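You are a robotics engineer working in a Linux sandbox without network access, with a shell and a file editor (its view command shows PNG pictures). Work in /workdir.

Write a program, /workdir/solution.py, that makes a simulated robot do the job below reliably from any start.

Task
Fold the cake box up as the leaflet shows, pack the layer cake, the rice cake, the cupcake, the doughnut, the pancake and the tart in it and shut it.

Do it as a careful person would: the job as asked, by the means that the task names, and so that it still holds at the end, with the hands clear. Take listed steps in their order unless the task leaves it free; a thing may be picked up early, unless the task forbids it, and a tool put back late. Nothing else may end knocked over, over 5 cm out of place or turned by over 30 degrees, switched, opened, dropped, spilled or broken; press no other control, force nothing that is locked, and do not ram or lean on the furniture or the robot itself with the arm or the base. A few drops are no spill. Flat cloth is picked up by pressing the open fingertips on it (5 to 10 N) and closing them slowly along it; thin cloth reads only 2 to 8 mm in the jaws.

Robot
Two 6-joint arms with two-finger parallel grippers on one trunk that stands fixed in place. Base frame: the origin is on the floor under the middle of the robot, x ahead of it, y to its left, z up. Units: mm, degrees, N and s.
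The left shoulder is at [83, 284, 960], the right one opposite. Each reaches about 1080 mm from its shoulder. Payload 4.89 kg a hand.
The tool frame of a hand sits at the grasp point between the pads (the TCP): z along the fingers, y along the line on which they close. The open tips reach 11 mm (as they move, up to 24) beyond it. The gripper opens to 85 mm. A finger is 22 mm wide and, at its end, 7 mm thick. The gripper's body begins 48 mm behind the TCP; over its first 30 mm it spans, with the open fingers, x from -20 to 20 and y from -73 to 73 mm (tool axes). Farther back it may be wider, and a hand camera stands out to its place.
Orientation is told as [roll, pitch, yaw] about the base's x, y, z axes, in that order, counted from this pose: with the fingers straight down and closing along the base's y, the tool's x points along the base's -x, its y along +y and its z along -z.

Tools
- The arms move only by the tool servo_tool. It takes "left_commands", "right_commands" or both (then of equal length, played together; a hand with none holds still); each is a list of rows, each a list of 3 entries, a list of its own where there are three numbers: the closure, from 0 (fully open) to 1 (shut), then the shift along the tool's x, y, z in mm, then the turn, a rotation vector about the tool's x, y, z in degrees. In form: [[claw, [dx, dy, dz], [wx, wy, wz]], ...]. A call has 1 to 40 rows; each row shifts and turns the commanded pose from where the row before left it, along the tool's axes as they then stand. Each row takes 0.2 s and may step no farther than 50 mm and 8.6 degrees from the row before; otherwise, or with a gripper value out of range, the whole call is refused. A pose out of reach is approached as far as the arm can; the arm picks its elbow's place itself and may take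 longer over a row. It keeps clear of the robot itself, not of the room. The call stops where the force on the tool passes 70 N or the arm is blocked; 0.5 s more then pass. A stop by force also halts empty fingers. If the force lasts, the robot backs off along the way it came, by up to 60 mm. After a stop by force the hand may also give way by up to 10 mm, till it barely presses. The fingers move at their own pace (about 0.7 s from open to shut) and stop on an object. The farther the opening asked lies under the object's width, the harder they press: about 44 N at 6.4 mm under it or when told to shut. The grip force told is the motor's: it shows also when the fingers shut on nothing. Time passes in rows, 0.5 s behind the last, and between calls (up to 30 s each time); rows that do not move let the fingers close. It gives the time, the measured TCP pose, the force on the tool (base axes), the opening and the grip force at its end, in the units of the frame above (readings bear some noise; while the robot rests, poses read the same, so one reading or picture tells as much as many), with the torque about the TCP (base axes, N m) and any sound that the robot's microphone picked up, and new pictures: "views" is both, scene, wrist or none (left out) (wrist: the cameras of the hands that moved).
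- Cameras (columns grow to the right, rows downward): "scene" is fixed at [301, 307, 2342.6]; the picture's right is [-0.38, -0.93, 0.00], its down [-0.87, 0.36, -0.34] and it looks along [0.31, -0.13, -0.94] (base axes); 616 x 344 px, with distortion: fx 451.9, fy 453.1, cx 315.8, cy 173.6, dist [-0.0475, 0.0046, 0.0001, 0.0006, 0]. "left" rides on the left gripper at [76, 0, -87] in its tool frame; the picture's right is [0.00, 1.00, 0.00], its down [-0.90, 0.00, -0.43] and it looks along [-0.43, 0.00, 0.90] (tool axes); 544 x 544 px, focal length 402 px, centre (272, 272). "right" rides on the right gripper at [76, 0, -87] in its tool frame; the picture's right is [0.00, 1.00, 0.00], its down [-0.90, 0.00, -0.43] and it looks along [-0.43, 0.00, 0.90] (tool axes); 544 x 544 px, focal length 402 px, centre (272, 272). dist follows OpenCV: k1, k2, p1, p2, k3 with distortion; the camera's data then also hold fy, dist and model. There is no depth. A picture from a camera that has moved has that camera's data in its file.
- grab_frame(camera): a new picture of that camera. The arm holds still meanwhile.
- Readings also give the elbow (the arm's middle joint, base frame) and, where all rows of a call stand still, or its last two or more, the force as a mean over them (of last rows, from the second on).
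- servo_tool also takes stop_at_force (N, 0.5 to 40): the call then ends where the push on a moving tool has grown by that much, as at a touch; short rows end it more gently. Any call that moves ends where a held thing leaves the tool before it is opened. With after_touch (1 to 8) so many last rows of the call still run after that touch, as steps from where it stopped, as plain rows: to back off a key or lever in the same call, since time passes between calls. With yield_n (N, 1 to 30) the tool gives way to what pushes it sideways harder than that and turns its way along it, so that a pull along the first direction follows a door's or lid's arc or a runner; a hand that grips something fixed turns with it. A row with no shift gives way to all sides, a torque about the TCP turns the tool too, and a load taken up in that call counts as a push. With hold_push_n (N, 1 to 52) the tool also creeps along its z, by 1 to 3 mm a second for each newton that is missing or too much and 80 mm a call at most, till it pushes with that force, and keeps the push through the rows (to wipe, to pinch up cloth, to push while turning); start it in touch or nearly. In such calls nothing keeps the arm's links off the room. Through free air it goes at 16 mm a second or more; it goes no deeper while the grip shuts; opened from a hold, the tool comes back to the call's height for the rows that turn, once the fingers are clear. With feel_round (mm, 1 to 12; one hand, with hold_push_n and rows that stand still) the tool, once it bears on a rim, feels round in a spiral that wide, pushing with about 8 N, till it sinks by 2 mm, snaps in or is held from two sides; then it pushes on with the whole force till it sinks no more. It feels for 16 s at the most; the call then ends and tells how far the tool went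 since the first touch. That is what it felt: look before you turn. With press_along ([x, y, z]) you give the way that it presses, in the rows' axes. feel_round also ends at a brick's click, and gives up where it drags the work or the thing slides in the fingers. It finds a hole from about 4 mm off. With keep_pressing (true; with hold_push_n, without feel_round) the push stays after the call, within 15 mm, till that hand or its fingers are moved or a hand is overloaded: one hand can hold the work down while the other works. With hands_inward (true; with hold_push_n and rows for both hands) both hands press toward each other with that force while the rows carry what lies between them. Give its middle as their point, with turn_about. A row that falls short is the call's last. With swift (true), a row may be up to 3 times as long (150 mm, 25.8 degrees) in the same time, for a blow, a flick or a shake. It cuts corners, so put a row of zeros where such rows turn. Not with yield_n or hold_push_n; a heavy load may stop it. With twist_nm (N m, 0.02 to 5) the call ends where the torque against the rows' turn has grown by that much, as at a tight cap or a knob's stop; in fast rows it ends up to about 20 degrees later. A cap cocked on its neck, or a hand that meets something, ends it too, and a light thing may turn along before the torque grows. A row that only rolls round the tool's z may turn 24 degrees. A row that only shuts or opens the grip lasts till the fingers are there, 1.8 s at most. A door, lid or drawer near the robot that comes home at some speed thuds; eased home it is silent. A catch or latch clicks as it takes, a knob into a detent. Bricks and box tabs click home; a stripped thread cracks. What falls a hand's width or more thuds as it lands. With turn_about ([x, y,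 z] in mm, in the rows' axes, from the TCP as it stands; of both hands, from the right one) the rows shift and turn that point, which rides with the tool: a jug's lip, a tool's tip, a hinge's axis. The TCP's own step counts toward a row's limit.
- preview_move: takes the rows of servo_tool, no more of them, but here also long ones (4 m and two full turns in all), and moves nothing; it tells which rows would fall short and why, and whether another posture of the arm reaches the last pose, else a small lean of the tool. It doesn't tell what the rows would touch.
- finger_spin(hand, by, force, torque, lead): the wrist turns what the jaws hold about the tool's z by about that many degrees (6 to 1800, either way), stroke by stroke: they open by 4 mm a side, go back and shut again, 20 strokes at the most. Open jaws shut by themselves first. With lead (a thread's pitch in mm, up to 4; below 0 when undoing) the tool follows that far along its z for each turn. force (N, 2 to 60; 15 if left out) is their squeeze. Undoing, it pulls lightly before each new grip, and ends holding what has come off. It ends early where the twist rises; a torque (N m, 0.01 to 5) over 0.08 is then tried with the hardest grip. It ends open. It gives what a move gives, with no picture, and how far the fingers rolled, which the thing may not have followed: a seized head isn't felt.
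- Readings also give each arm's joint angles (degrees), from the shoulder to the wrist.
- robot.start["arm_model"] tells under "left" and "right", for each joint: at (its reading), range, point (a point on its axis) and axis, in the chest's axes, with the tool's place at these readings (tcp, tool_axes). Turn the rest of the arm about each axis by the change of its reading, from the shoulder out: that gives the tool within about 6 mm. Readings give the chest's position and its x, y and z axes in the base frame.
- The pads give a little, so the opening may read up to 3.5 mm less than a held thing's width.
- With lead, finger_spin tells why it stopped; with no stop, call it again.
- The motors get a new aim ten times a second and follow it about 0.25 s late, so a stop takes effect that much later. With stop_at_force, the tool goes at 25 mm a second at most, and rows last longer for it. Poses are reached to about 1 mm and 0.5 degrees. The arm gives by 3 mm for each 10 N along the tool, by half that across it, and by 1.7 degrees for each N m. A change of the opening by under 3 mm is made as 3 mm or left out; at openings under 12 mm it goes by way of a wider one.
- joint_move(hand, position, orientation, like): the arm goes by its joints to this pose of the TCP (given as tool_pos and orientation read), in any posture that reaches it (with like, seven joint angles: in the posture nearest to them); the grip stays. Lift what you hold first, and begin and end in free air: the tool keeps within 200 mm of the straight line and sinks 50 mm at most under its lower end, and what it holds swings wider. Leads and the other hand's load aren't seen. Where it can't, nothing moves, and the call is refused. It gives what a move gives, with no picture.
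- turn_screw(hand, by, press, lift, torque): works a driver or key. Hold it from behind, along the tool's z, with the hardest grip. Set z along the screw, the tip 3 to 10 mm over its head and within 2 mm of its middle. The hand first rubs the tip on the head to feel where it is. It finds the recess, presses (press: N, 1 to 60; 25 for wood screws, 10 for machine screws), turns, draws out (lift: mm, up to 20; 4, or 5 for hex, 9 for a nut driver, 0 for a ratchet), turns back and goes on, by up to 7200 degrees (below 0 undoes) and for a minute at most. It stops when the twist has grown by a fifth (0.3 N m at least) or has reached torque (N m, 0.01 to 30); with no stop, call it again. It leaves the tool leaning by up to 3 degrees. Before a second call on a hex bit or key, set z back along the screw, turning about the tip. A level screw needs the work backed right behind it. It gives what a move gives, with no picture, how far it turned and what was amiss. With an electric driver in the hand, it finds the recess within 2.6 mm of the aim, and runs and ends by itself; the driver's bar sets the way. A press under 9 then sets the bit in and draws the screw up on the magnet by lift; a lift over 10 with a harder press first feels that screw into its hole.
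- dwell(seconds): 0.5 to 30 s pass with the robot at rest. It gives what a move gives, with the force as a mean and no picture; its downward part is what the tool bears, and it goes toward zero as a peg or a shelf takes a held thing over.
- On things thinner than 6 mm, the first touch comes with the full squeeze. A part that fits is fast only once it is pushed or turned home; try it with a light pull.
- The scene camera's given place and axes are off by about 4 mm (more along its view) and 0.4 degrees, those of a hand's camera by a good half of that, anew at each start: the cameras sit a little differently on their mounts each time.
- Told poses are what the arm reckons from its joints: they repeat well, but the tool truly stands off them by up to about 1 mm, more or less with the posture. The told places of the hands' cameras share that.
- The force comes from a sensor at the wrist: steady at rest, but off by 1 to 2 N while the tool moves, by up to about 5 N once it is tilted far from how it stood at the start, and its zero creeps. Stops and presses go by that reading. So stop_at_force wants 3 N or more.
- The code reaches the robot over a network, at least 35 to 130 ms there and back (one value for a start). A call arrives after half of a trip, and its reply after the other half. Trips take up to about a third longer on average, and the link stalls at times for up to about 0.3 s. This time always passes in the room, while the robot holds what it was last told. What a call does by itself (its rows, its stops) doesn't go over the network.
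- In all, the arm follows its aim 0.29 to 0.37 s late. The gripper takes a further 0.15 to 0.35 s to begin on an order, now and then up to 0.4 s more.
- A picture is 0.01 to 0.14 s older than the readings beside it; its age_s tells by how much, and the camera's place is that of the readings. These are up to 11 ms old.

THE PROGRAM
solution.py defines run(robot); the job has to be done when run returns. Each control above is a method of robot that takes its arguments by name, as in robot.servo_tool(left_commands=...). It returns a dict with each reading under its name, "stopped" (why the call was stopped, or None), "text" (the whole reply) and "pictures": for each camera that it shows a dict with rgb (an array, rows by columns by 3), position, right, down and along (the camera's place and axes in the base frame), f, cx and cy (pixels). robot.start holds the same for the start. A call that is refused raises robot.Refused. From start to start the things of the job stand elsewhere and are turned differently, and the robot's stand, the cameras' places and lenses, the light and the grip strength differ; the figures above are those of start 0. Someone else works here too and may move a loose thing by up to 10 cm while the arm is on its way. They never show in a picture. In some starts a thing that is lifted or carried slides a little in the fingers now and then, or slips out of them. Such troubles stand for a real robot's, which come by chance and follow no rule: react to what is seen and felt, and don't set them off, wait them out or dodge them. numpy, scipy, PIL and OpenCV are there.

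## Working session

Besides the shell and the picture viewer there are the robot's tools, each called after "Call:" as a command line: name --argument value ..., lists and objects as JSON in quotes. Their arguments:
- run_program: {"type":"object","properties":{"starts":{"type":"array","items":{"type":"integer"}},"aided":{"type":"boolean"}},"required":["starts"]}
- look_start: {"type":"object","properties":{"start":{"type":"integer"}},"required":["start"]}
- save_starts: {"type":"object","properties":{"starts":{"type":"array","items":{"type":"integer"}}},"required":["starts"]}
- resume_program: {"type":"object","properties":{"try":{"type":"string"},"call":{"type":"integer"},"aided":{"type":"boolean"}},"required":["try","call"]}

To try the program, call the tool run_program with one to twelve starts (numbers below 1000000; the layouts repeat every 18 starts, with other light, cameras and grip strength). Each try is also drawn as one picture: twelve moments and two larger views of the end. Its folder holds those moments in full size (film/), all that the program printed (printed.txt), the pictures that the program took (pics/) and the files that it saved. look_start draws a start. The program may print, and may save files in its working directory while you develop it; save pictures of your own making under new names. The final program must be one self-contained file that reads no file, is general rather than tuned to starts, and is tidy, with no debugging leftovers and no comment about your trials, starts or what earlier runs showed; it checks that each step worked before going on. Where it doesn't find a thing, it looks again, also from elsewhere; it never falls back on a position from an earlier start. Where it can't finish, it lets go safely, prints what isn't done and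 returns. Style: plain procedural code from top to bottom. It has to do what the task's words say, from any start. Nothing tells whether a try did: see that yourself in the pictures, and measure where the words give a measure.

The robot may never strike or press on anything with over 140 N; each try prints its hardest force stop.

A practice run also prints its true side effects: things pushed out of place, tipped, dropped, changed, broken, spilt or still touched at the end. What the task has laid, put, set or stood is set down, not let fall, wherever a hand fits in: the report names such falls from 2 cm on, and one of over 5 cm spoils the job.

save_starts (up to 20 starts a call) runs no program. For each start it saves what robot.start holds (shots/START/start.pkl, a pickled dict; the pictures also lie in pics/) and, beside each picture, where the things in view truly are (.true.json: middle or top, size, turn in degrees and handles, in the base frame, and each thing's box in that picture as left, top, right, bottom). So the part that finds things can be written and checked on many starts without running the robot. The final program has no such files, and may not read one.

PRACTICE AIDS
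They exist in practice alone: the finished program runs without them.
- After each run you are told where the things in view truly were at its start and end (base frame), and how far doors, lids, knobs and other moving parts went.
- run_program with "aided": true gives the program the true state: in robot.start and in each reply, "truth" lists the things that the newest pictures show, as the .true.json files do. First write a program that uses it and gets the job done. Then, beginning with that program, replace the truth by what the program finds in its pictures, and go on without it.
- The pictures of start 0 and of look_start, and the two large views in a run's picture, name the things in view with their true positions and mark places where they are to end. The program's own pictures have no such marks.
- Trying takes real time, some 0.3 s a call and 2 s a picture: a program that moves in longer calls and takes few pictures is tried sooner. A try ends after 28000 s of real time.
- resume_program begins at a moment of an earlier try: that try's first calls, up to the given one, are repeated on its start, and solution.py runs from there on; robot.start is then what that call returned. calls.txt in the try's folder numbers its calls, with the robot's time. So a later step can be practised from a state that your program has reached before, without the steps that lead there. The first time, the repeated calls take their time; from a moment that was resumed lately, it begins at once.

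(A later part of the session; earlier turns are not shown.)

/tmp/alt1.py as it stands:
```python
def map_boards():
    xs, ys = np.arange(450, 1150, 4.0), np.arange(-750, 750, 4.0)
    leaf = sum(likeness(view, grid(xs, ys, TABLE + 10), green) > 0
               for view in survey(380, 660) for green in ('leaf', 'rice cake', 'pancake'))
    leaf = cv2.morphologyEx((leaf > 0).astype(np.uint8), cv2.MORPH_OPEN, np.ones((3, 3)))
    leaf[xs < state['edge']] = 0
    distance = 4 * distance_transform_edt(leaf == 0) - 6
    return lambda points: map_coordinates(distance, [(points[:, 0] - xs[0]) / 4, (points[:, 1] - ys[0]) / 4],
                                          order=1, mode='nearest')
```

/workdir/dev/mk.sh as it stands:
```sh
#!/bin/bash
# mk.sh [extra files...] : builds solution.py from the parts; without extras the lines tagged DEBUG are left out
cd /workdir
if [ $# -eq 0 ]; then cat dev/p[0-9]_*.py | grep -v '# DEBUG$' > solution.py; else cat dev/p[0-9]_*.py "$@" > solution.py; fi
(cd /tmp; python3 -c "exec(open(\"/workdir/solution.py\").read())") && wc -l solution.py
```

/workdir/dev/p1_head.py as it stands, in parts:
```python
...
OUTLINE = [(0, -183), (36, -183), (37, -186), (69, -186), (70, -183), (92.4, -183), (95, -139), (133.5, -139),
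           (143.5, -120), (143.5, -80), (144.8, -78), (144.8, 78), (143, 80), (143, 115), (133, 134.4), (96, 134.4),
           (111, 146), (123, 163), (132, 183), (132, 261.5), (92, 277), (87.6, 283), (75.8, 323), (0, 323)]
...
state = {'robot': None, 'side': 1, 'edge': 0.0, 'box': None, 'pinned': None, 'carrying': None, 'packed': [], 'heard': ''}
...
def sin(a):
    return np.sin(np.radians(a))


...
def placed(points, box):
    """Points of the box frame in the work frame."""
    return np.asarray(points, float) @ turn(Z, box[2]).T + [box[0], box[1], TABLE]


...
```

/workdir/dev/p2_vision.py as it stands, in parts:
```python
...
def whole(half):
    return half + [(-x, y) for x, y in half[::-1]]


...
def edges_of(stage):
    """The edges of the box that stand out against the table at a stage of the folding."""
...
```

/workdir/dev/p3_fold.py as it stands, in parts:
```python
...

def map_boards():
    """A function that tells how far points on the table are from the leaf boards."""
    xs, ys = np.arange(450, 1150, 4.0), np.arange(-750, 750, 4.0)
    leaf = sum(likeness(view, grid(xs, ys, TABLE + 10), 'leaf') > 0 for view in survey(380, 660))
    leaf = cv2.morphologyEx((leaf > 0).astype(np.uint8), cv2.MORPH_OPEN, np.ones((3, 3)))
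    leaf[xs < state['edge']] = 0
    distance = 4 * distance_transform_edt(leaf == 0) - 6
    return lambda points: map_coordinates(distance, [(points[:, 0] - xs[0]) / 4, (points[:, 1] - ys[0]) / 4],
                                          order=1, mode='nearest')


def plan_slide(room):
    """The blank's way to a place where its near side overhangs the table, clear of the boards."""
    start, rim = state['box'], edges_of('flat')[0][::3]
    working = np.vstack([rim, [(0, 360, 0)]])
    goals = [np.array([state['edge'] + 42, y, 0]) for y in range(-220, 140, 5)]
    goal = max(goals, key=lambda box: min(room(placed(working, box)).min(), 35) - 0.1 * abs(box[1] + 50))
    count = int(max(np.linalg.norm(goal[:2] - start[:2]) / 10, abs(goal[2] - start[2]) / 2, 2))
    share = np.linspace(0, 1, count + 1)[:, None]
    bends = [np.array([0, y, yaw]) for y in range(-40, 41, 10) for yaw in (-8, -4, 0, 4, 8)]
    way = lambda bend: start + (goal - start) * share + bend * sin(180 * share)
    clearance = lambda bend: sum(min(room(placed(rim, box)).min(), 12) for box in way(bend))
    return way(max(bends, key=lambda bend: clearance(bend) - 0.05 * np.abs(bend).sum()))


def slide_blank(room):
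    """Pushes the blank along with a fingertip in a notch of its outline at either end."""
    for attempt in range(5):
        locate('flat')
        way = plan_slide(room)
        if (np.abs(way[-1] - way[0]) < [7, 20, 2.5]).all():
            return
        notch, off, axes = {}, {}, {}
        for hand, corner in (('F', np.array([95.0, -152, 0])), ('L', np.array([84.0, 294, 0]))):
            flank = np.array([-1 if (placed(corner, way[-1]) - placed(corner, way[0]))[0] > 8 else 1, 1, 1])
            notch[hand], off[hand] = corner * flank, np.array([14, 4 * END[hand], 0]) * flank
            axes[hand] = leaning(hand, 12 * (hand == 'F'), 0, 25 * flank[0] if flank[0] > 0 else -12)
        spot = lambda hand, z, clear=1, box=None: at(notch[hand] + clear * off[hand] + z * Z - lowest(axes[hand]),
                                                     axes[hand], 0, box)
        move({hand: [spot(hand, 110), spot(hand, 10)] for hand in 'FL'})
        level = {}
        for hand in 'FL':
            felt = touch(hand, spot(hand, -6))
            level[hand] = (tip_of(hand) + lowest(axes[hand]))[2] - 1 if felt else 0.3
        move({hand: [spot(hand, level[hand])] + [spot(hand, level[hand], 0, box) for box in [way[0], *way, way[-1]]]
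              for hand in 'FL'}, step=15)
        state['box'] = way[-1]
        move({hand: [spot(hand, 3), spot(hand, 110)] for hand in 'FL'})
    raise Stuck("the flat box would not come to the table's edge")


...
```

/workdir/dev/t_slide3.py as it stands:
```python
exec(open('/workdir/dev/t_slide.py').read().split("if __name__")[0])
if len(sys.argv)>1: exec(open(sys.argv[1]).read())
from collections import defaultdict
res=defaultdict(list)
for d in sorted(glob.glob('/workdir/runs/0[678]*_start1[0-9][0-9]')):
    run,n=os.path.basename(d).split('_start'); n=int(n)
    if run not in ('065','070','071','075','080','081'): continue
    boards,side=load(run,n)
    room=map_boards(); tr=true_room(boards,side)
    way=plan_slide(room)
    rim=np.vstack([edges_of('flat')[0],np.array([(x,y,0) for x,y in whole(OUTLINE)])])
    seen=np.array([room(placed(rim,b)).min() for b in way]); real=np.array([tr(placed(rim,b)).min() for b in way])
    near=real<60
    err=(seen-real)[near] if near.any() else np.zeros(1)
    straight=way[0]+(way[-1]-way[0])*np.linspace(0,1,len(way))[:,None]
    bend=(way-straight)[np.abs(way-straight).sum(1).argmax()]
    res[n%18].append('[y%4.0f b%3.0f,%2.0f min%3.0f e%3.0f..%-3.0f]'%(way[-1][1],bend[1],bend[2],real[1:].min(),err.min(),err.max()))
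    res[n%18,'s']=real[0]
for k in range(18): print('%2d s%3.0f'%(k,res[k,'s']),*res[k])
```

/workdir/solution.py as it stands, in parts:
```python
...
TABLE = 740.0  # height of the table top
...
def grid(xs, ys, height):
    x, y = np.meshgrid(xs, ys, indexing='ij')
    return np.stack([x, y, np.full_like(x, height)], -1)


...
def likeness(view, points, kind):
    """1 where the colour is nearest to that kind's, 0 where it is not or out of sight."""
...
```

```bash
cd /workdir && sed 's/- 6$/- 10/' /tmp/alt1.py > /tmp/alt2.py && cat >> /tmp/alt2.py <<'E'
def plan_slide(room):
    start, rim = state['box'], np.vstack([edges_of('flat')[0][::3], [(x, y, 0) for x, y in whole(OUTLINE + [(104, 300)])]])
    working = np.vstack([rim, [(0, 360, 0)]])
    goals = [np.array([state['edge'] + 42, y, 0]) for y in range(-220, 140, 5)]
    goal = max(goals, key=lambda box: min(room(placed(working, box)).min(), 31) - 0.1 * abs(box[1] + 50))
    count = int(max(np.linalg.norm(goal[:2] - start[:2]) / 10, abs(goal[2] - start[2]) / 2, 2))
    share = np.linspace(0, 1, count + 1)[:, None]
    bends = [np.array([0, y, yaw]) for y in range(-60, 61, 10) for yaw in (-4, 0, 4)]
    way = lambda bend: start + (goal - start) * share + bend * sin(180 * share ** 0.7)
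    clearance = lambda bend: sum(min(room(placed(rim, box)).min(), 12) for box in way(bend))
    return way(max(bends, key=lambda bend: clearance(bend) - 0.05 * np.abs(bend).sum()))
E
sed 's/(-4, 0, 4)/(-8, -4, 0, 4, 8)/' /tmp/alt2.py > /tmp/alt3.py
(python3 dev/t_slide3.py /tmp/alt2.py > /tmp/o0.txt & python3 dev/t_slide3.py /tmp/alt3.py > /tmp/o1.txt; wait); cat /tmp/o0.txt; echo; grep -v "b  0, 0.*b  0, 0.*b  0, 0" /tmp/o1.txt
```

```text
 0 s 18 [y -50 b  0, 4 min 16 e -4..-2 ] [y -50 b  0, 4 min 16 e -6..0  ] [y -50 b  0, 0 min 13 e  1..6  ] [y -50 b  0, 4 min 16 e -5..1  ]
 1 s 39 [y -65 b  0, 0 min 32 e -3..3  ] [y -60 b  0, 0 min 28 e -1..7  ] [y -55 b  0, 0 min 25 e -1..7  ] [y -55 b  0, 0 min 25 e -1..10 ]
 2 s 31 [y-130 b  0, 0 min 30 e -5..-1 ] [y-125 b  0, 0 min 30 e -2..2  ] [y-125 b  0, 0 min 30 e -3..-1 ] [y-125 b  0, 0 min 30 e -3..1  ]
 3 s 41 [y -50 b  0, 0 min 50 e -6..-6 ] [y -50 b  0, 0 min 50 e -5..-4 ] [y -50 b  0, 0 min 50 e -1..-1 ] [y -50 b  0, 0 min 50 e  2..2  ]
 4 s 27 [y -50 b  0, 0 min 31 e  2..2  ] [y -50 b  0, 0 min 31 e  0..2  ] [y -50 b  0, 0 min 31 e -2..-1 ] [y -50 b  0, 0 min 31 e  2..2  ]
 5 s 49 [y -55 b  0, 0 min 33 e -3..-1 ] [y -55 b  0, 0 min 33 e -3..-1 ] [y -65 b  0, 0 min 42 e -8..-6 ] [y -60 b  0, 0 min 37 e -4..-2 ] [y -55 b  0, 0 min 33 e -0..2  ]
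 6 s  7 [y -50 b-20,-4 min  8 e -1..6  ] [y -50 b-20,-4 min  8 e -1..5  ] [y -50 b-20,-4 min  8 e -4..5  ] [y -50 b-20,-4 min  8 e -3..5  ]
 7 s 13 [y -50 b  0, 0 min 14 e  2..4  ] [y -50 b  0, 0 min 14 e -2..-0 ] [y -50 b  0, 0 min 14 e  0..4  ]
 8 s 25 [y -70 b  0, 4 min 27 e -3..4  ] [y -70 b  0, 4 min 27 e -4..4  ] [y -70 b  0, 4 min 27 e -3..4  ]
 9 s 19 [y -50 b  0, 0 min 23 e  1..2  ] [y -50 b  0, 0 min 23 e -2..-1 ] [y -50 b  0, 0 min 23 e -2..-1 ]
10 s 83 [y -15 b  0, 0 min 34 e -3..-2 ] [y -15 b  0, 0 min 34 e -3..-2 ] [y -15 b  0, 0 min 34 e  1..2  ] [y -10 b  0, 0 min 39 e -7..-7 ]
11 s  1 [y -50 b-20, 4 min 15 e -4..-2 ] [y -50 b-20, 4 min 15 e -4..-2 ] [y -50 b-20, 4 min 15 e -2..0  ] [y -50 b-30, 4 min 19 e -7..-5 ]
12 s 51 [y -50 b  0, 0 min 39 e -2..1  ] [y -50 b  0, 0 min 39 e -2..0  ] [y -50 b  0, 0 min 39 e -3..1  ] [y -50 b  0, 0 min 39 e -6..-3 ]
13 s100 [y -50 b  0, 0 min 37 e -4..10 ] [y -50 b  0, 0 min 37 e -3..6  ] [y -50 b  0, 0 min 37 e -8..2  ] [y -50 b  0, 0 min 37 e -3..3  ]
14 s 19 [y -50 b  0, 0 min 26 e  2..6  ] [y -50 b  0, 0 min 26 e  1..5  ] [y -50 b  0, 0 min 26 e  2..6  ] [y -50 b  0, 0 min 26 e  1..4  ]
15 s 20 [y -80 b-20, 0 min 10 e -4..6  ] [y -80 b-20, 0 min 10 e -1..6  ] [y -80 b-20, 0 min 10 e -4..6  ] [y -85 b-20,-4 min 14 e -7..3  ] [y -80 b-10,-4 min  2 e -1..11 ]
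16 s 34 [y -50 b  0, 0 min 35 e  0..3  ] [y -50 b  0, 0 min 35 e  0..3  ] [y -50 b  0, 0 min 35 e -0..1  ] [y -50 b  0, 0 min 35 e -3..-1 ]
17 s 79 [y -50 b  0, 0 min 68 e  0..0  ] [y -50 b  0, 0 min 68 e  0..0  ] [y -50 b  0, 0 min 68 e  0..0  ] [y -50 b  0, 0 min 68 e  0..0  ] [y -50 b  0, 0 min 68 e  0..0  ]

 0 s 18 [y -50 b  0, 4 min 16 e -4..-2 ] [y -50 b  0, 4 min 16 e -6..0  ] [y -50 b  0, 0 min 13 e  1..6  ] [y -50 b  0, 4 min 16 e -5..1  ]
 6 s  7 [y -50 b-10,-8 min 10 e -1..7  ] [y -50 b-10,-8 min 10 e -1..5  ] [y -50 b-10,-8 min 10 e -4..5  ] [y -50 b-10,-8 min 10 e -3..5  ]
 8 s 25 [y -70 b  0, 4 min 27 e -3..4  ] [y -70 b  0, 4 min 27 e -4..4  ] [y -70 b  0, 4 min 27 e -3..4  ]
11 s  1 [y -50 b-10, 8 min 16 e -4..-2 ] [y -50 b-10, 8 min 16 e -4..-2 ] [y -50 b-10, 8 min 16 e -2..0  ] [y -50 b-20, 8 min 19 e -7..-5 ]
15 s 20 [y -80 b-10,-8 min  6 e -4..7  ] [y -80 b-10,-8 min  6 e -2..7  ] [y -80 b-10,-8 min  6 e -4..7  ] [y -85 b-20,-4 min 14 e -7..3  ] [y -80 b-10,-4 min  2 e -1..11 ]
```

```bash
cd /workdir && python3 - <<'E'
s=open('dev/p3_fold.py').read()
a=s.index('def map_boards():'); b=s.index('def slide_blank(room):')
s=s[:a]+'''def map_boards():
    """A function that tells how far points on the table are from the leaf boards, whose rims stand out round the green."""
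    xs, ys = np.arange(450, 1150, 4.0), np.arange(-750, 750, 4.0)
    green = sum(likeness(view, grid(xs, ys, TABLE + 10), kind)
                for view in survey(380, 660) for kind in ('leaf', 'rice cake', 'pancake'))
    green = cv2.morphologyEx((green > 0).astype(np.uint8), cv2.MORPH_OPEN, np.ones((3, 3)))
    green[xs < state['edge']] = 0
    distance = 4 * distance_transform_edt(green == 0) - 10
    return lambda points: map_coordinates(distance, [(points[:, 0] - xs[0]) / 4, (points[:, 1] - ys[0]) / 4],
                                          order=1, mode='nearest')


def plan_slide(room):
    """The blank's way to a place where its near side overhangs the table, with it and the fingers clear of the boards."""
    start, pushing, creasing = state['box'], (104, 300), (0, 360, 0)
    rim = np.vstack([edges_of('flat')[0][::3], [(x, y, 0) for x, y in whole(OUTLINE + [pushing])]])
    goals = [np.array([state['edge'] + 42, y, 0]) for y in range(-220, 140, 5)]
    goal = max(goals, key=lambda box: min(room(placed([*rim, creasing], box)).min(), 30) - 0.1 * abs(box[1] + 50))
    count = int(max(np.linalg.norm(goal[:2] - start[:2]) / 10, abs(goal[2] - start[2]) / 2, 2))
    share = np.linspace(0, 1, count + 1)[:, None]
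    bends = [np.array([0, y, yaw]) for y in range(-50, 51, 10) for yaw in (-4, 0, 4)]
    way = lambda bend: start + (goal - start) * share + bend * sin(180 * share ** 0.7)
    clearance = lambda bend: sum(min(room(placed(rim, box)).min(), 16) for box in way(bend))
    return way(max(bends, key=lambda bend: clearance(bend) - 0.05 * np.abs(bend).sum()))


'''+s[b:]
open('dev/p3_fold.py','w').write(s)
E
dev/mk.sh && python3 dev/t_slide3.py; awk '{ if (length($0)>m) m=length($0) } END {print m}' solution.py
```

```text
1162 solution.py
 0 s 18 [y -50 b 10, 0 min 18 e -4..-2 ] [y -50 b 10, 0 min 18 e -6..1  ] [y -50 b  0, 0 min 13 e  1..6  ] [y -50 b 10, 0 min 18 e -5..2  ]
 1 s 39 [y -65 b  0, 0 min 32 e -3..3  ] [y -60 b  0, 0 min 28 e -1..7  ] [y -55 b  0, 0 min 25 e -1..7  ] [y -55 b  0, 0 min 25 e -1..10 ]
 2 s 31 [y-125 b  0, 4 min 34 e -5..2  ] [y-120 b  0, 4 min 32 e -2..6  ] [y-125 b  0, 4 min 34 e -3..2  ] [y-120 b  0, 4 min 32 e -3..6  ]
 3 s 41 [y -50 b  0, 0 min 50 e -6..-6 ] [y -50 b  0, 0 min 50 e -5..-4 ] [y -50 b  0, 0 min 50 e -1..-1 ] [y -50 b  0, 0 min 50 e  2..2  ]
 4 s 27 [y -50 b  0, 0 min 31 e  2..2  ] [y -50 b  0, 0 min 31 e  0..2  ] [y -50 b  0, 0 min 31 e -2..-1 ] [y -50 b  0, 0 min 31 e  2..2  ]
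 5 s 49 [y -55 b  0, 0 min 33 e -3..-1 ] [y -55 b  0, 0 min 33 e -3..-1 ] [y -60 b  0, 0 min 37 e -8..-6 ] [y -55 b  0, 0 min 33 e -4..-2 ] [y -55 b  0, 0 min 33 e -0..2  ]
 6 s  7 [y -50 b-30,-4 min 13 e -1..6  ] [y -50 b-40,-4 min 16 e -1..5  ] [y -50 b-40,-4 min 16 e -4..5  ] [y -50 b-40,-4 min 16 e -3..5  ]
 7 s 13 [y -50 b  0, 0 min 14 e  2..4  ] [y -50 b 10, 0 min 19 e -2..-0 ] [y -50 b  0, 0 min 14 e  0..4  ]
 8 s 25 [y -70 b  0, 4 min 27 e -3..4  ] [y -70 b  0, 4 min 27 e -4..4  ] [y -70 b  0, 4 min 27 e -3..4  ]
 9 s 19 [y -50 b  0, 0 min 23 e  1..2  ] [y -50 b  0, 0 min 23 e -2..-1 ] [y -50 b  0, 0 min 23 e -2..-1 ]
10 s 83 [y -15 b  0, 0 min 34 e -3..-2 ] [y -15 b  0, 0 min 34 e -3..-2 ] [y -20 b  0, 0 min 29 e  1..2  ] [y -10 b  0, 0 min 39 e -7..-7 ]
11 s  1 [y -50 b-30, 4 min 19 e -4..-2 ] [y -50 b-30, 4 min 19 e -4..-2 ] [y -50 b-30, 4 min 19 e -2..0  ] [y -50 b-40, 4 min 22 e -6..0  ]
12 s 51 [y -50 b  0, 0 min 39 e -2..1  ] [y -50 b  0, 0 min 39 e -2..0  ] [y -50 b  0, 0 min 39 e -3..1  ] [y -50 b  0, 0 min 39 e -6..-3 ]
13 s100 [y -50 b  0, 0 min 37 e -4..10 ] [y -50 b  0, 0 min 37 e -3..6  ] [y -50 b  0, 0 min 37 e -8..2  ] [y -50 b  0, 0 min 37 e -3..3  ]
14 s 19 [y -50 b  0, 0 min 26 e  2..6  ] [y -50 b  0, 0 min 26 e  1..5  ] [y -50 b  0, 0 min 26 e  2..6  ] [y -50 b  0, 0 min 26 e  1..4  ]
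15 s 20 [y -80 b-20,-4 min 12 e -5..7  ] [y -80 b-20,-4 min 12 e -2..7  ] [y -80 b-20,-4 min 12 e -4..7  ] [y -85 b-20,-4 min 14 e -7..3  ] [y -75 b-20,-4 min 11 e -1..11 ]
16 s 34 [y -50 b  0, 0 min 35 e  0..3  ] [y -50 b  0, 0 min 35 e  0..3  ] [y -50 b  0, 0 min 35 e -0..1  ] [y -50 b  0, 0 min 35 e -3..-1 ]
17 s 79 [y -50 b  0, 0 min 68 e  0..0  ] [y -50 b  0, 0 min 68 e  0..0  ] [y -50 b  0, 0 min 68 e  0..0  ] [y -50 b  0, 0 min 68 e  0..0  ] [y -50 b  0, 0 min 68 e  0..0  ]
124
```

Call:
run_program --starts '[169,170,172,173,177,180,181,182,185,186,195,204]'

```text
start 169: the program ran to its end; ended at 875 s after 411 calls; force stops 0; side effects: none; picture: runs/082_start169/film.png
truly, at the start (base frame, mm): cake box middle [763.0, 57.0, 741.0], turned -159.0 degrees; layer cake middle [757.0, 322.0, 765.0], turned 11.0 degrees; cake box inside top [764.0, 56.0, 743.0], turned -159.0 degrees; rice cake middle [911.0, -385.0, 765.0], turned 157.0 degrees; cupcake middle [755.0, 407.0, 767.0], turned -1.0 degrees; doughnut middle [864.0, -457.0, 760.0], turned 145.0 degrees; pancake middle [752.0, 493.0, 761.0], turned 14.0 degrees; tart middle [818.0, -528.0, 761.0], turned 160.0 degrees; cake box inner wall middle [706.0, 207.0, 741.0], turned to 0.0 degrees (shut 90.0, open 0.0); cake box wall top middle [716.0, 182.0, 741.0], turned to -0.0 degrees (shut 90.0, open 0.0); cake box front wall middle [725.0, 156.0, 741.0], turned to -0.0 degrees (shut 90.0, open 0.0); cake box right front ear middle [612.0, 114.0, 741.0], turned to -0.0 degrees (shut 90.0, open 0.0); cake box left front ear middle [837.0, 200.0, 741.0], turned to -0.0 degrees (shut 90.0, open 0.0); leaf board middle [755.0, 407.0, 745.0], turned 4.0 degrees; cake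 box right side middle [650.0, 14.0, 741.0], turned to 0.0 degrees (shut 90.0, open 0.0); cake box right lid wing middle [735.0, -178.0, 741.0], turned to 0.0 degrees (shut 90.0, open 0.0)
truly, at the end (base frame, mm): cake box middle [707.0, 65.0, 741.0], turned 180.0 degrees; cake box inside top [707.0, 63.0, 743.0], turned 180.0 degrees; leaf board middle [755.0, 407.0, 745.0], turned 4.0 degrees; cake box wall top middle [707.0, 143.0, 790.0], turned to 90.5 degrees (shut 90.0, open 0.0); cake box front wall middle [707.0, 147.0, 766.0], turned to 89.4 degrees (shut 90.0, open 0.0); cake box inner wall middle [707.0, 139.0, 766.0], turned to 88.7 degrees (shut 90.0, open 0.0); cake box right front ear middle [640.0, 144.0, 766.0], turned to 89.6 degrees (shut 90.0, open 0.0); cake box back wall middle [706.0, -18.0, 766.0], turned to 87.8 degrees (shut 90.0, open 0.0); cake box lid flap middle [707.0, 135.0, 765.0], turned to 85.9 degrees (shut 90.0, open 0.0); cake box right back ear middle [637.0, -12.0, 766.0], turned to 92.5 degrees (shut 90.0, open 0.0); leaf board middle [864.0, -457.0, 745.0], turned 150.0 degrees; cake box lid middle [707.0, 58.0, 787.0], turned to 93.8 degrees (shut 90.0, open 0.0); cake box right lid wing middle [616.0, 61.0, 769.0], turned to 94.8 degrees (shut 90.0, open 0.0); cake box right side middle [610.0, 65.0, 766.0], turned to 89.6 degrees (shut 90.0, open 0.0); cake box left lid wing middle [798.0, 60.0, 769.0], turned to 93.2 degrees (shut 90.0, open 0.0); cake box left side middle [804.0, 64.0, 766.0], turned to 89.6 degrees (shut 90.0, open 0.0)
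truly, parts that move: cake box inner wall turns from 90 (shut) to 0 (open) degrees: 0 at the start, 0 to 106.8 on the way, 88.7 at the end; cake box wall top turns from 90 (shut) to 0 (open) degrees: -0 at the start, -0 to 97.8 on the way, 90.5 at the end; cake box front wall turns from 90 (shut) to 0 (open) degrees: -0 at the start, -0 to 90.3 on the way, 89.4 at the end; cake box right front ear turns from 90 (shut) to 0 (open) degrees: -0 at the start, -27.9 to 155.2 on the way, 89.6 at the end; cake box left front ear turns from 90 (shut) to 0 (open) degrees: -0 at the start, -27.9 to 154.2 on the way, 89.6 at the end; cake box right side turns from 90 (shut) to 0 (open) degrees: 0 at the start, -0.2 to 146.7 on the way, 89.6 at the end; cake box right lid wing turns from 90 (shut) to 0 (open) degrees: 0 at the start, -0.4 to 162.4 on the way, 94.8 at the end; cake box right back ear turns from 90 (shut) to 0 (open) degrees: 0 at the start, -27.9 to 160.8 on the way, 92.5 at the end
The box is folded, packed and shut.

start 170: the program ran to its end; ended at 932 s after 418 calls; force stops 0; side effects: none; picture: runs/082_start170/film.png
truly, at the start (base frame, mm): cake box middle [846.0, 41.0, 741.0], turned 156.0 degrees; layer cake middle [799.0, 515.0, 765.0], turned -168.0 degrees; cake box inside top [846.0, 39.0, 743.0], turned 156.0 degrees; rice cake middle [879.0, -502.0, 765.0], turned 12.0 degrees; cupcake middle [803.0, 430.0, 767.0], turned -180.0 degrees; doughnut middle [876.0, -417.0, 760.0], turned 0.0 degrees; pancake middle [807.0, 345.0, 761.0], turned -165.0 degrees; tart middle [873.0, -332.0, 761.0], turned 15.0 degrees; cake box lid flap middle [723.0, -235.0, 741.0], turned to 0.0 degrees (shut 90.0, open 0.0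); leaf board middle [803.0, 430.0, 745.0], turned -175.0 degrees; cake box right lid wing middle [660.0, -105.0, 741.0], turned to 0.0 degrees (shut 90.0, open 0.0); cake box lid middle [762.0, -148.0, 741.0], turned to -0.0 degrees (shut 90.0, open 0.0); cake box right front ear middle [780.0, 188.0, 741.0], turned to -0.0 degrees (shut 90.0, open 0.0); cake box left lid wing middle [862.0, -195.0, 741.0], turned to 0.0 degrees (shut 90.0, open 0.0); cake box back wall middle [803.0, -56.0, 741.0], turned to -0.0 degrees (shut 90.0, open 0.0); cake box right back ear middle [693.0, -6.0, 741.0], turned to 0.0 degrees (shut 90.0, open 0.0)
truly, at the end (base frame, mm): cake box inside top [806.0, 72.0, 743.0], turned 180.0 degrees; leaf board middle [803.0, 430.0, 745.0], turned -175.0 degrees; leaf board middle [876.0, -417.0, 745.0], turned 5.0 degrees; cake box wall top middle [806.0, 152.0, 789.0], turned to 94.2 degrees (shut 90.0, open 0.0); cake box front wall middle [806.0, 156.0, 766.0], turned to 89.4 degrees (shut 90.0, open 0.0); cake box back wall middle [806.0, -9.0, 766.0], turned to 87.6 degrees (shut 90.0, open 0.0); cake box inner wall middle [806.0, 149.0, 765.0], turned to 85.0 degrees (shut 90.0, open 0.0); cake box right front ear middle [739.0, 152.0, 765.0], turned to 89.6 degrees (shut 90.0, open 0.0); cake box lid flap middle [806.0, 144.0, 763.0], turned to 84.8 degrees (shut 90.0, open 0.0); cake box lid middle [806.0, 67.0, 786.0], turned to 94.9 degrees (shut 90.0, open 0.0); cake box right lid wing middle [715.0, 69.0, 768.0], turned to 94.7 degrees (shut 90.0, open 0.0); cake box right side middle [710.0, 74.0, 766.0], turned to 91.3 degrees (shut 90.0, open 0.0); cake box left lid wing middle [896.0, 69.0, 768.0], turned to 95.0 degrees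 (shut 90.0, open 0.0); cake box left side middle [902.0, 74.0, 766.0], turned to 90.8 degrees (shut 90.0, open 0.0)
truly, parts that move: cake box lid flap turns from 90 (shut) to 0 (open) degrees: 0 at the start, 0 to 103.3 on the way, 84.8 at the end; cake box right lid wing turns from 90 (shut) to 0 (open) degrees: 0 at the start, -0.4 to 161.5 on the way, 94.7 at the end; cake box lid turns from 90 (shut) to 0 (open) degrees: -0 at the start, -1.2 to 94.9 on the way, 94.9 at the end; cake box right front ear turns from 90 (shut) to 0 (open) degrees: -0 at the start, -36.6 to 155.1 on the way, 89.6 at the end; cake box left lid wing turns from 90 (shut) to 0 (open) degrees: 0 at the start, 0 to 162.3 on the way, 95 at the end; cake box back wall turns from 90 (shut) to 0 (open) degrees: -0 at the start, -1.1 to 90.7 on the way, 87.6 at the end; cake box right back ear turns from 90 (shut) to 0 (open) degrees: 0 at the start, -36.5 to 160.3 on the way, 90.2 at the end; cake box right side turns from 90 (shut) to 0 (open) degrees: 0 at the start, -0.1 to 148.6 on the way, 91.3 at the end
The box is folded, packed and shut.

start 172: the program ran to its end; ended at 912 s after 421 calls; force stops 0; side effects: none; picture: runs/082_start172/film.png
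truly, at the start (base frame, mm): cake box middle [794.0, 93.0, 741.0], turned 23.0 degrees; layer cake middle [949.0, 456.0, 765.0], turned 67.0 degrees; cake box inside top [794.0, 95.0, 743.0], turned 23.0 degrees; rice cake middle [774.0, -281.0, 765.0], turned -84.0 degrees; cupcake middle [878.0, 502.0, 767.0], turned 55.0 degrees; doughnut middle [859.0, -287.0, 760.0], turned -96.0 degrees; pancake middle [806.0, 548.0, 761.0], turned 70.0 degrees; tart middle [943.0, -293.0, 761.0], turned -81.0 degrees; cake box lid flap middle [676.0, 371.0, 741.0], turned to 0.0 degrees (shut 90.0, open 0.0); cake box left front ear middle [726.0, -53.0, 741.0], turned to -0.0 degrees (shut 90.0, open 0.0); cake box left side middle [683.0, 46.0, 741.0], turned to 0.0 degrees (shut 90.0, open 0.0); cake box lid middle [713.0, 283.0, 741.0], turned to -0.0 degrees (shut 90.0, open 0.0); cake box left lid wing middle [610.0, 243.0, 741.0], turned to 0.0 degrees (shut 90.0, open 0.0); cake box right lid wing middle [814.0, 329.0, 741.0], turned to 0.0 degrees (shut 90.0, open 0.0); cake box left back ear middle [642.0, 143.0, 741.0], turned to 0.0 degrees (shut 90.0, open 0.0); cake box back wall middle [753.0, 191.0, 741.0], turned to -0.0 degrees (shut 90.0, open 0.0)
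truly, at the end (base frame, mm): cake box middle [758.0, -31.0, 741.0], turned 2.0 degrees; layer cake middle [809.0, -64.0, 758.0], turned 92.0 degrees; cake box inside top [758.0, -29.0, 743.0], turned 2.0 degrees; rice cake middle [708.0, -66.0, 758.0], turned -88.0 degrees; cupcake middle [758.0, -60.0, 760.0], turned 50.0 degrees; doughnut middle [703.0, -4.0, 753.0], turned -104.0 degrees; pancake middle [755.0, 6.0, 754.0], turned 93.0 degrees; tart middle [810.0, 1.0, 754.0], turned -87.0 degrees; leaf board middle [859.0, -287.0, 745.0], turned -91.0 degrees; cake box wall top middle [761.0, -109.0, 790.0], turned to 90.6 degrees (shut 90.0, open 0.0); cake box front wall middle [761.0, -113.0, 766.0], turned to 89.4 degrees (shut 90.0, open 0.0); cake box back wall middle [755.0, 52.0, 766.0], turned to 87.6 degrees (shut 90.0, open 0.0); cake box inner wall middle [761.0, -106.0, 766.0], turned to 88.6 degrees (shut 90.0, open 0.0); cake box lid flap middle [761.0, -101.0, 765.0], turned to 85.6 degrees (shut 90.0, open 0.0); cake box left back ear middle [686.0, 44.0, 766.0], turned to 91.0 degrees (shut 90.0, open 0.0); cake box right back ear middle [825.0, 50.0, 766.0], turned to 89.8 degrees (shut 90.0, open 0.0)
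truly, parts that move: cake box lid flap turns from 90 (shut) to 0 (open) degrees: 0 at the start, 0 to 102.1 on the way, 85.6 at the end; cake box left front ear turns from 90 (shut) to 0 (open) degrees: -0 at the start, -33.7 to 157.2 on the way, 89.6 at the end; cake box left side turns from 90 (shut) to 0 (open) degrees: 0 at the start, -0.5 to 148 on the way, 89.6 at the end; cake box lid turns from 90 (shut) to 0 (open) degrees: -0 at the start, -1.4 to 94.1 on the way, 94.1 at the end; cake box left lid wing turns from 90 (shut) to 0 (open) degrees: 0 at the start, -0.8 to 162.8 on the way, 95.4 at the end; cake box right lid wing turns from 90 (shut) to 0 (open) degrees: 0 at the start, 0 to 161.8 on the way, 94.9 at the end; cake box left back ear turns from 90 (shut) to 0 (open) degrees: 0 at the start, -33.7 to 163 on the way, 91 at the end; cake box back wall turns from 90 (shut) to 0 (open) degrees: -0 at the start, -0 to 90.7 on the way, 87.6 at the end
The box is folded, packed and shut.

start 173: the program ran to its end; ended at 862 s after 398 calls; force stops 0; side effects: none; picture: runs/082_start173/film.png
truly, at the start (base frame, mm): cake box middle [819.0, -74.0, 741.0], turned 5.0 degrees; layer cake middle [748.0, 389.0, 765.0], turned -114.0 degrees; cake box inside top [819.0, -72.0, 743.0], turned 5.0 degrees; rice cake middle [804.0, -566.0, 765.0], turned 22.0 degrees; cupcake middle [819.0, 342.0, 767.0], turned -126.0 degrees; doughnut middle [786.0, -483.0, 760.0], turned 10.0 degrees; pancake middle [889.0, 294.0, 761.0], turned -111.0 degrees; tart middle [768.0, -400.0, 761.0], turned 25.0 degrees; cake box lid flap middle [794.0, 227.0, 741.0], turned to 0.0 degrees (shut 90.0, open 0.0); leaf board middle [819.0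, 342.0, 745.0], turned -121.0 degrees; cake box left front ear middle [708.0, -191.0, 741.0], turned to -0.0 degrees (shut 90.0, open 0.0); cake box left lid wing middle [692.0, 126.0, 741.0], turned to 0.0 degrees (shut 90.0, open 0.0); cake box lid middle [802.0, 132.0, 741.0], turned to 0.0 degrees (shut 90.0, open 0.0); cake box left side middle [699.0, -84.0, 741.0], turned to 0.0 degrees (shut 90.0, open 0.0); cake box inner wall middle [832.0, -233.0, 741.0], turned to 0.0 degrees (shut 90.0, open 0.0); cake box wall top middle [830.0, -207.0, 741.0], turned to -0.0 degrees (shut 90.0, open 0.0)
truly, at the end (base frame, mm): cake box middle [706.0, -74.0, 741.0], turned 1.0 degrees; layer cake middle [657.0, -107.0, 758.0], turned -89.0 degrees; cake box inside top [706.0, -72.0, 743.0], turned 1.0 degrees; rice cake middle [758.0, -106.0, 758.0], turned 91.0 degrees; cupcake middle [708.0, -102.0, 760.0], turned -119.0 degrees; doughnut middle [759.0, -43.0, 753.0], turned 16.0 degrees; pancake middle [707.0, -36.0, 754.0], turned -89.0 degrees; tart middle [653.0, -45.0, 754.0], turned 24.0 degrees; leaf board middle [786.0, -483.0, 745.0], turned 15.0 degrees; leaf board middle [819.0, 343.0, 745.0], turned -121.0 degrees; cake box wall top middle [708.0, -152.0, 789.0], turned to 92.9 degrees (shut 90.0, open 0.0); cake box front wall middle [708.0, -156.0, 766.0], turned to 89.4 degrees (shut 90.0, open 0.0); cake box back wall middle [705.0, 9.0, 766.0], turned to 87.6 degrees (shut 90.0, open 0.0); cake box inner wall middle [708.0, -149.0, 766.0], turned to 86.3 degrees (shut 90.0, open 0.0); cake box lid flap middle [708.0, -144.0, 765.0], turned to 85.5 degrees (shut 90.0, open 0.0); cake box left back ear middle [636.0, 3.0, 765.0], turned to 90.8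 degrees (shut 90.0, open 0.0)
truly, parts that move: cake box lid flap turns from 90 (shut) to 0 (open) degrees: 0 at the start, 0 to 103.3 on the way, 85.5 at the end; cake box left front ear turns from 90 (shut) to 0 (open) degrees: -0 at the start, -35.2 to 158.2 on the way, 89.6 at the end; cake box left lid wing turns from 90 (shut) to 0 (open) degrees: 0 at the start, -0.2 to 161.4 on the way, 94.7 at the end; cake box lid turns from 90 (shut) to 0 (open) degrees: 0 at the start, -1.3 to 94.1 on the way, 94.1 at the end; cake box left side turns from 90 (shut) to 0 (open) degrees: 0 at the start, -0.7 to 148.3 on the way, 90 at the end; cake box inner wall turns from 90 (shut) to 0 (open) degrees: 0 at the start, 0 to 109 on the way, 86.3 at the end; cake box wall top turns from 90 (shut) to 0 (open) degrees: -0 at the start, -0 to 97.7 on the way, 92.9 at the end; cake box left back ear turns from 90 (shut) to 0 (open) degrees: 0 at the start, -35.1 to 158.3 on the way, 90.8 at the end
The box is folded, packed and shut.

start 177: the program ran to its end; ended at 825 s after 400 calls; force stops 0; side effects: none; picture: runs/082_start177/film.png
truly, at the start (base frame, mm): cake box middle [772.0, 45.0, 741.0], turned -161.0 degrees; layer cake middle [873.0, 461.0, 765.0], turned 106.0 degrees; cake box inside top [773.0, 44.0, 743.0], turned -161.0 degrees; rice cake middle [837.0, -469.0, 765.0], turned 47.0 degrees; cupcake middle [788.0, 451.0, 767.0], turned 94.0 degrees; doughnut middle [785.0, -401.0, 760.0], turned 35.0 degrees; pancake middle [703.0, 442.0, 761.0], turned 109.0 degrees; tart middle [733.0, -334.0, 761.0], turned 50.0 degrees; cake box right front ear middle [623.0, 108.0, 741.0], turned to -0.0 degrees (shut 90.0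, open 0.0); cake box inner wall middle [720.0, 197.0, 741.0], turned to 0.0 degrees (shut 90.0, open 0.0); cake box wall top middle [729.0, 171.0, 741.0], turned to -0.0 degrees (shut 90.0, open 0.0); cake box right back ear middle [692.0, -93.0, 741.0], turned to 0.0 degrees (shut 90.0, open 0.0); cake box front wall middle [738.0, 145.0, 741.0], turned to -0.0 degrees (shut 90.0, open 0.0); cake box right side middle [658.0, 6.0, 741.0], turned to 0.0 degrees (shut 90.0, open 0.0); cake box right lid wing middle [736.0, -189.0, 741.0], turned to 0.0 degrees (shut 90.0, open 0.0)
truly, at the end (base frame, mm): cake box middle [707.0, 92.0, 741.0], turned 180.0 degrees; cake box inside top [707.0, 90.0, 743.0], turned 180.0 degrees; leaf board middle [788.0, 451.0, 745.0], turned 99.0 degrees; leaf board middle [785.0, -401.0, 745.0], turned 40.0 degrees; cake box wall top middle [707.0, 171.0, 789.0], turned to 92.9 degrees (shut 90.0, open 0.0); cake box front wall middle [707.0, 174.0, 766.0], turned to 89.4 degrees (shut 90.0, open 0.0); cake box back wall middle [707.0, 10.0, 766.0], turned to 87.7 degrees (shut 90.0, open 0.0); cake box inner wall middle [707.0, 167.0, 766.0], turned to 86.3 degrees (shut 90.0, open 0.0); cake box right front ear middle [640.0, 171.0, 765.0], turned to 89.6 degrees (shut 90.0, open 0.0); cake box lid flap middle [707.0, 162.0, 763.0], turned to 85.0 degrees (shut 90.0, open 0.0); cake box lid middle [707.0, 85.0, 786.0], turned to 94.7 degrees (shut 90.0, open 0.0); cake box right lid wing middle [617.0, 88.0, 768.0], turned to 96.4 degrees (shut 90.0, open 0.0); cake box right side middle [611.0, 92.0, 766.0], turned to 90.1 degrees (shut 90.0, open 0.0); cake box left lid wing middle [798.0, 87.0, 768.0], turned to 94.8 degrees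 (shut 90.0, open 0.0); cake box left side middle [804.0, 92.0, 766.0], turned to 89.6 degrees (shut 90.0, open 0.0)
truly, parts that move: cake box right front ear turns from 90 (shut) to 0 (open) degrees: -0 at the start, -38 to 151.6 on the way, 89.6 at the end; cake box inner wall turns from 90 (shut) to 0 (open) degrees: 0 at the start, 0 to 109.5 on the way, 86.3 at the end; cake box wall top turns from 90 (shut) to 0 (open) degrees: -0 at the start, -0 to 98 on the way, 92.9 at the end; cake box right back ear turns from 90 (shut) to 0 (open) degrees: 0 at the start, -37.9 to 160 on the way, 91.3 at the end; cake box front wall turns from 90 (shut) to 0 (open) degrees: -0 at the start, -0 to 90.5 on the way, 89.4 at the end; cake box right side turns from 90 (shut) to 0 (open) degrees: 0 at the start, -0.8 to 148.9 on the way, 90.1 at the end; cake box right lid wing turns from 90 (shut) to 0 (open) degrees: 0 at the start, -0.2 to 164.4 on the way, 96.4 at the end; cake box back wall turns from 90 (shut) to 0 (open) degrees: -0 at the start, -0 to 90.7 on the way, 87.7 at the end
The box is folded, packed and shut.

start 180: the program ran to its end; ended at 848 s after 399 calls; force stops 0; side effects: none; picture: runs/082_start180/film.png
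truly, at the start (base frame, mm): cake box middle [842.0, 8.0, 741.0], turned 17.0 degrees; layer cake middle [879.0, 631.0, 765.0], turned 155.0 degrees; cake box inside top [841.0, 10.0, 743.0], turned 17.0 degrees; rice cake middle [758.0, -331.0, 765.0], turned -52.0 degrees; cupcake middle [831.0, 561.0, 767.0], turned 143.0 degrees; doughnut middle [833.0, -290.0, 760.0], turned -64.0 degrees; pancake middle [782.0, 491.0, 761.0], turned 158.0 degrees; tart middle [908.0, -250.0, 761.0], turned -49.0 degrees; cake box lid flap middle [751.0, 297.0, 741.0], turned to 0.0 degrees (shut 90.0, open 0.0); cake box left front ear middle [759.0, -130.0, 741.0], turned to -0.0 degrees (shut 90.0, open 0.0); cake box lid middle [780.0, 205.0, 741.0], turned to 0.0 degrees (shut 90.0, open 0.0); cake box left lid wing middle [674.0, 175.0, 741.0], turned to 0.0 degrees (shut 90.0, open 0.0); cake box left side middle [727.0, -28.0, 741.0], turned to 0.0 degrees (shut 90.0, open 0.0); cake box right lid wing middle [885.0, 241.0, 741.0], turned to 0.0 degrees (shut 90.0, open 0.0); leaf board middle [831.0, 561.0, 745.0], turned 148.0 degrees; leaf board middle [833.0, -290.0, 745.0], turned -59.0 degrees
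truly, at the end (base frame, mm): cake box middle [707.0, -59.0, 741.0], turned 2.0 degrees; layer cake middle [759.0, -90.0, 758.0], turned 92.0 degrees; cake box inside top [707.0, -58.0, 743.0], turned 2.0 degrees; rice cake middle [656.0, -94.0, 758.0], turned -88.0 degrees; cupcake middle [710.0, -87.0, 760.0], turned 135.0 degrees; doughnut middle [653.0, -31.0, 753.0], turned -71.0 degrees; pancake middle [705.0, -21.0, 754.0], turned 92.0 degrees; tart middle [758.0, -26.0, 754.0], turned -58.0 degrees; leaf board middle [833.0, -290.0, 745.0], turned -59.0 degrees; cake box wall top middle [709.0, -138.0, 789.0], turned to 93.4 degrees (shut 90.0, open 0.0); cake box front wall middle [709.0, -141.0, 766.0], turned to 89.4 degrees (shut 90.0, open 0.0); cake box inner wall middle [709.0, -134.0, 766.0], turned to 85.7 degrees (shut 90.0, open 0.0); cake box back wall middle [704.0, 23.0, 766.0], turned to 87.6 degrees (shut 90.0, open 0.0); cake box lid flap middle [709.0, -130.0, 765.0], turned to 85.4 degrees (shut 90.0, open 0.0); cake box left back ear middle [635.0, 16.0, 765.0], turned to 90.8 degrees (shut 90.0, open 0.0); cake box right back ear middle [774.0, 21.0, 766.0], turned to 90.7 degrees (shut 90.0, open 0.0)
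truly, parts that move: cake box lid flap turns from 90 (shut) to 0 (open) degrees: 0 at the start, 0 to 102.9 on the way, 85.4 at the end; cake box left front ear turns from 90 (shut) to 0 (open) degrees: -0 at the start, -43.2 to 158.8 on the way, 89.6 at the end; cake box lid turns from 90 (shut) to 0 (open) degrees: 0 at the start, -1.3 to 94.2 on the way, 94.2 at the end; cake box left lid wing turns from 90 (shut) to 0 (open) degrees: 0 at the start, 0 to 163.5 on the way, 95.2 at the end; cake box left side turns from 90 (shut) to 0 (open) degrees: 0 at the start, 0 to 150.2 on the way, 90 at the end; cake box right lid wing turns from 90 (shut) to 0 (open) degrees: 0 at the start, 0 to 163.9 on the way, 95.9 at the end; cake box left back ear turns from 90 (shut) to 0 (open) degrees: 0 at the start, -43.1 to 159.4 on the way, 90.8 at the end; cake box back wall turns from 90 (shut) to 0 (open) degrees: -0 at the start, -0.1 to 90.7 on the way, 87.6 at the end
The box is folded, packed and shut.

start 181: the program ran to its end; ended at 847 s after 402 calls; force stops 0; side effects: none; picture: runs/082_start181/film.png
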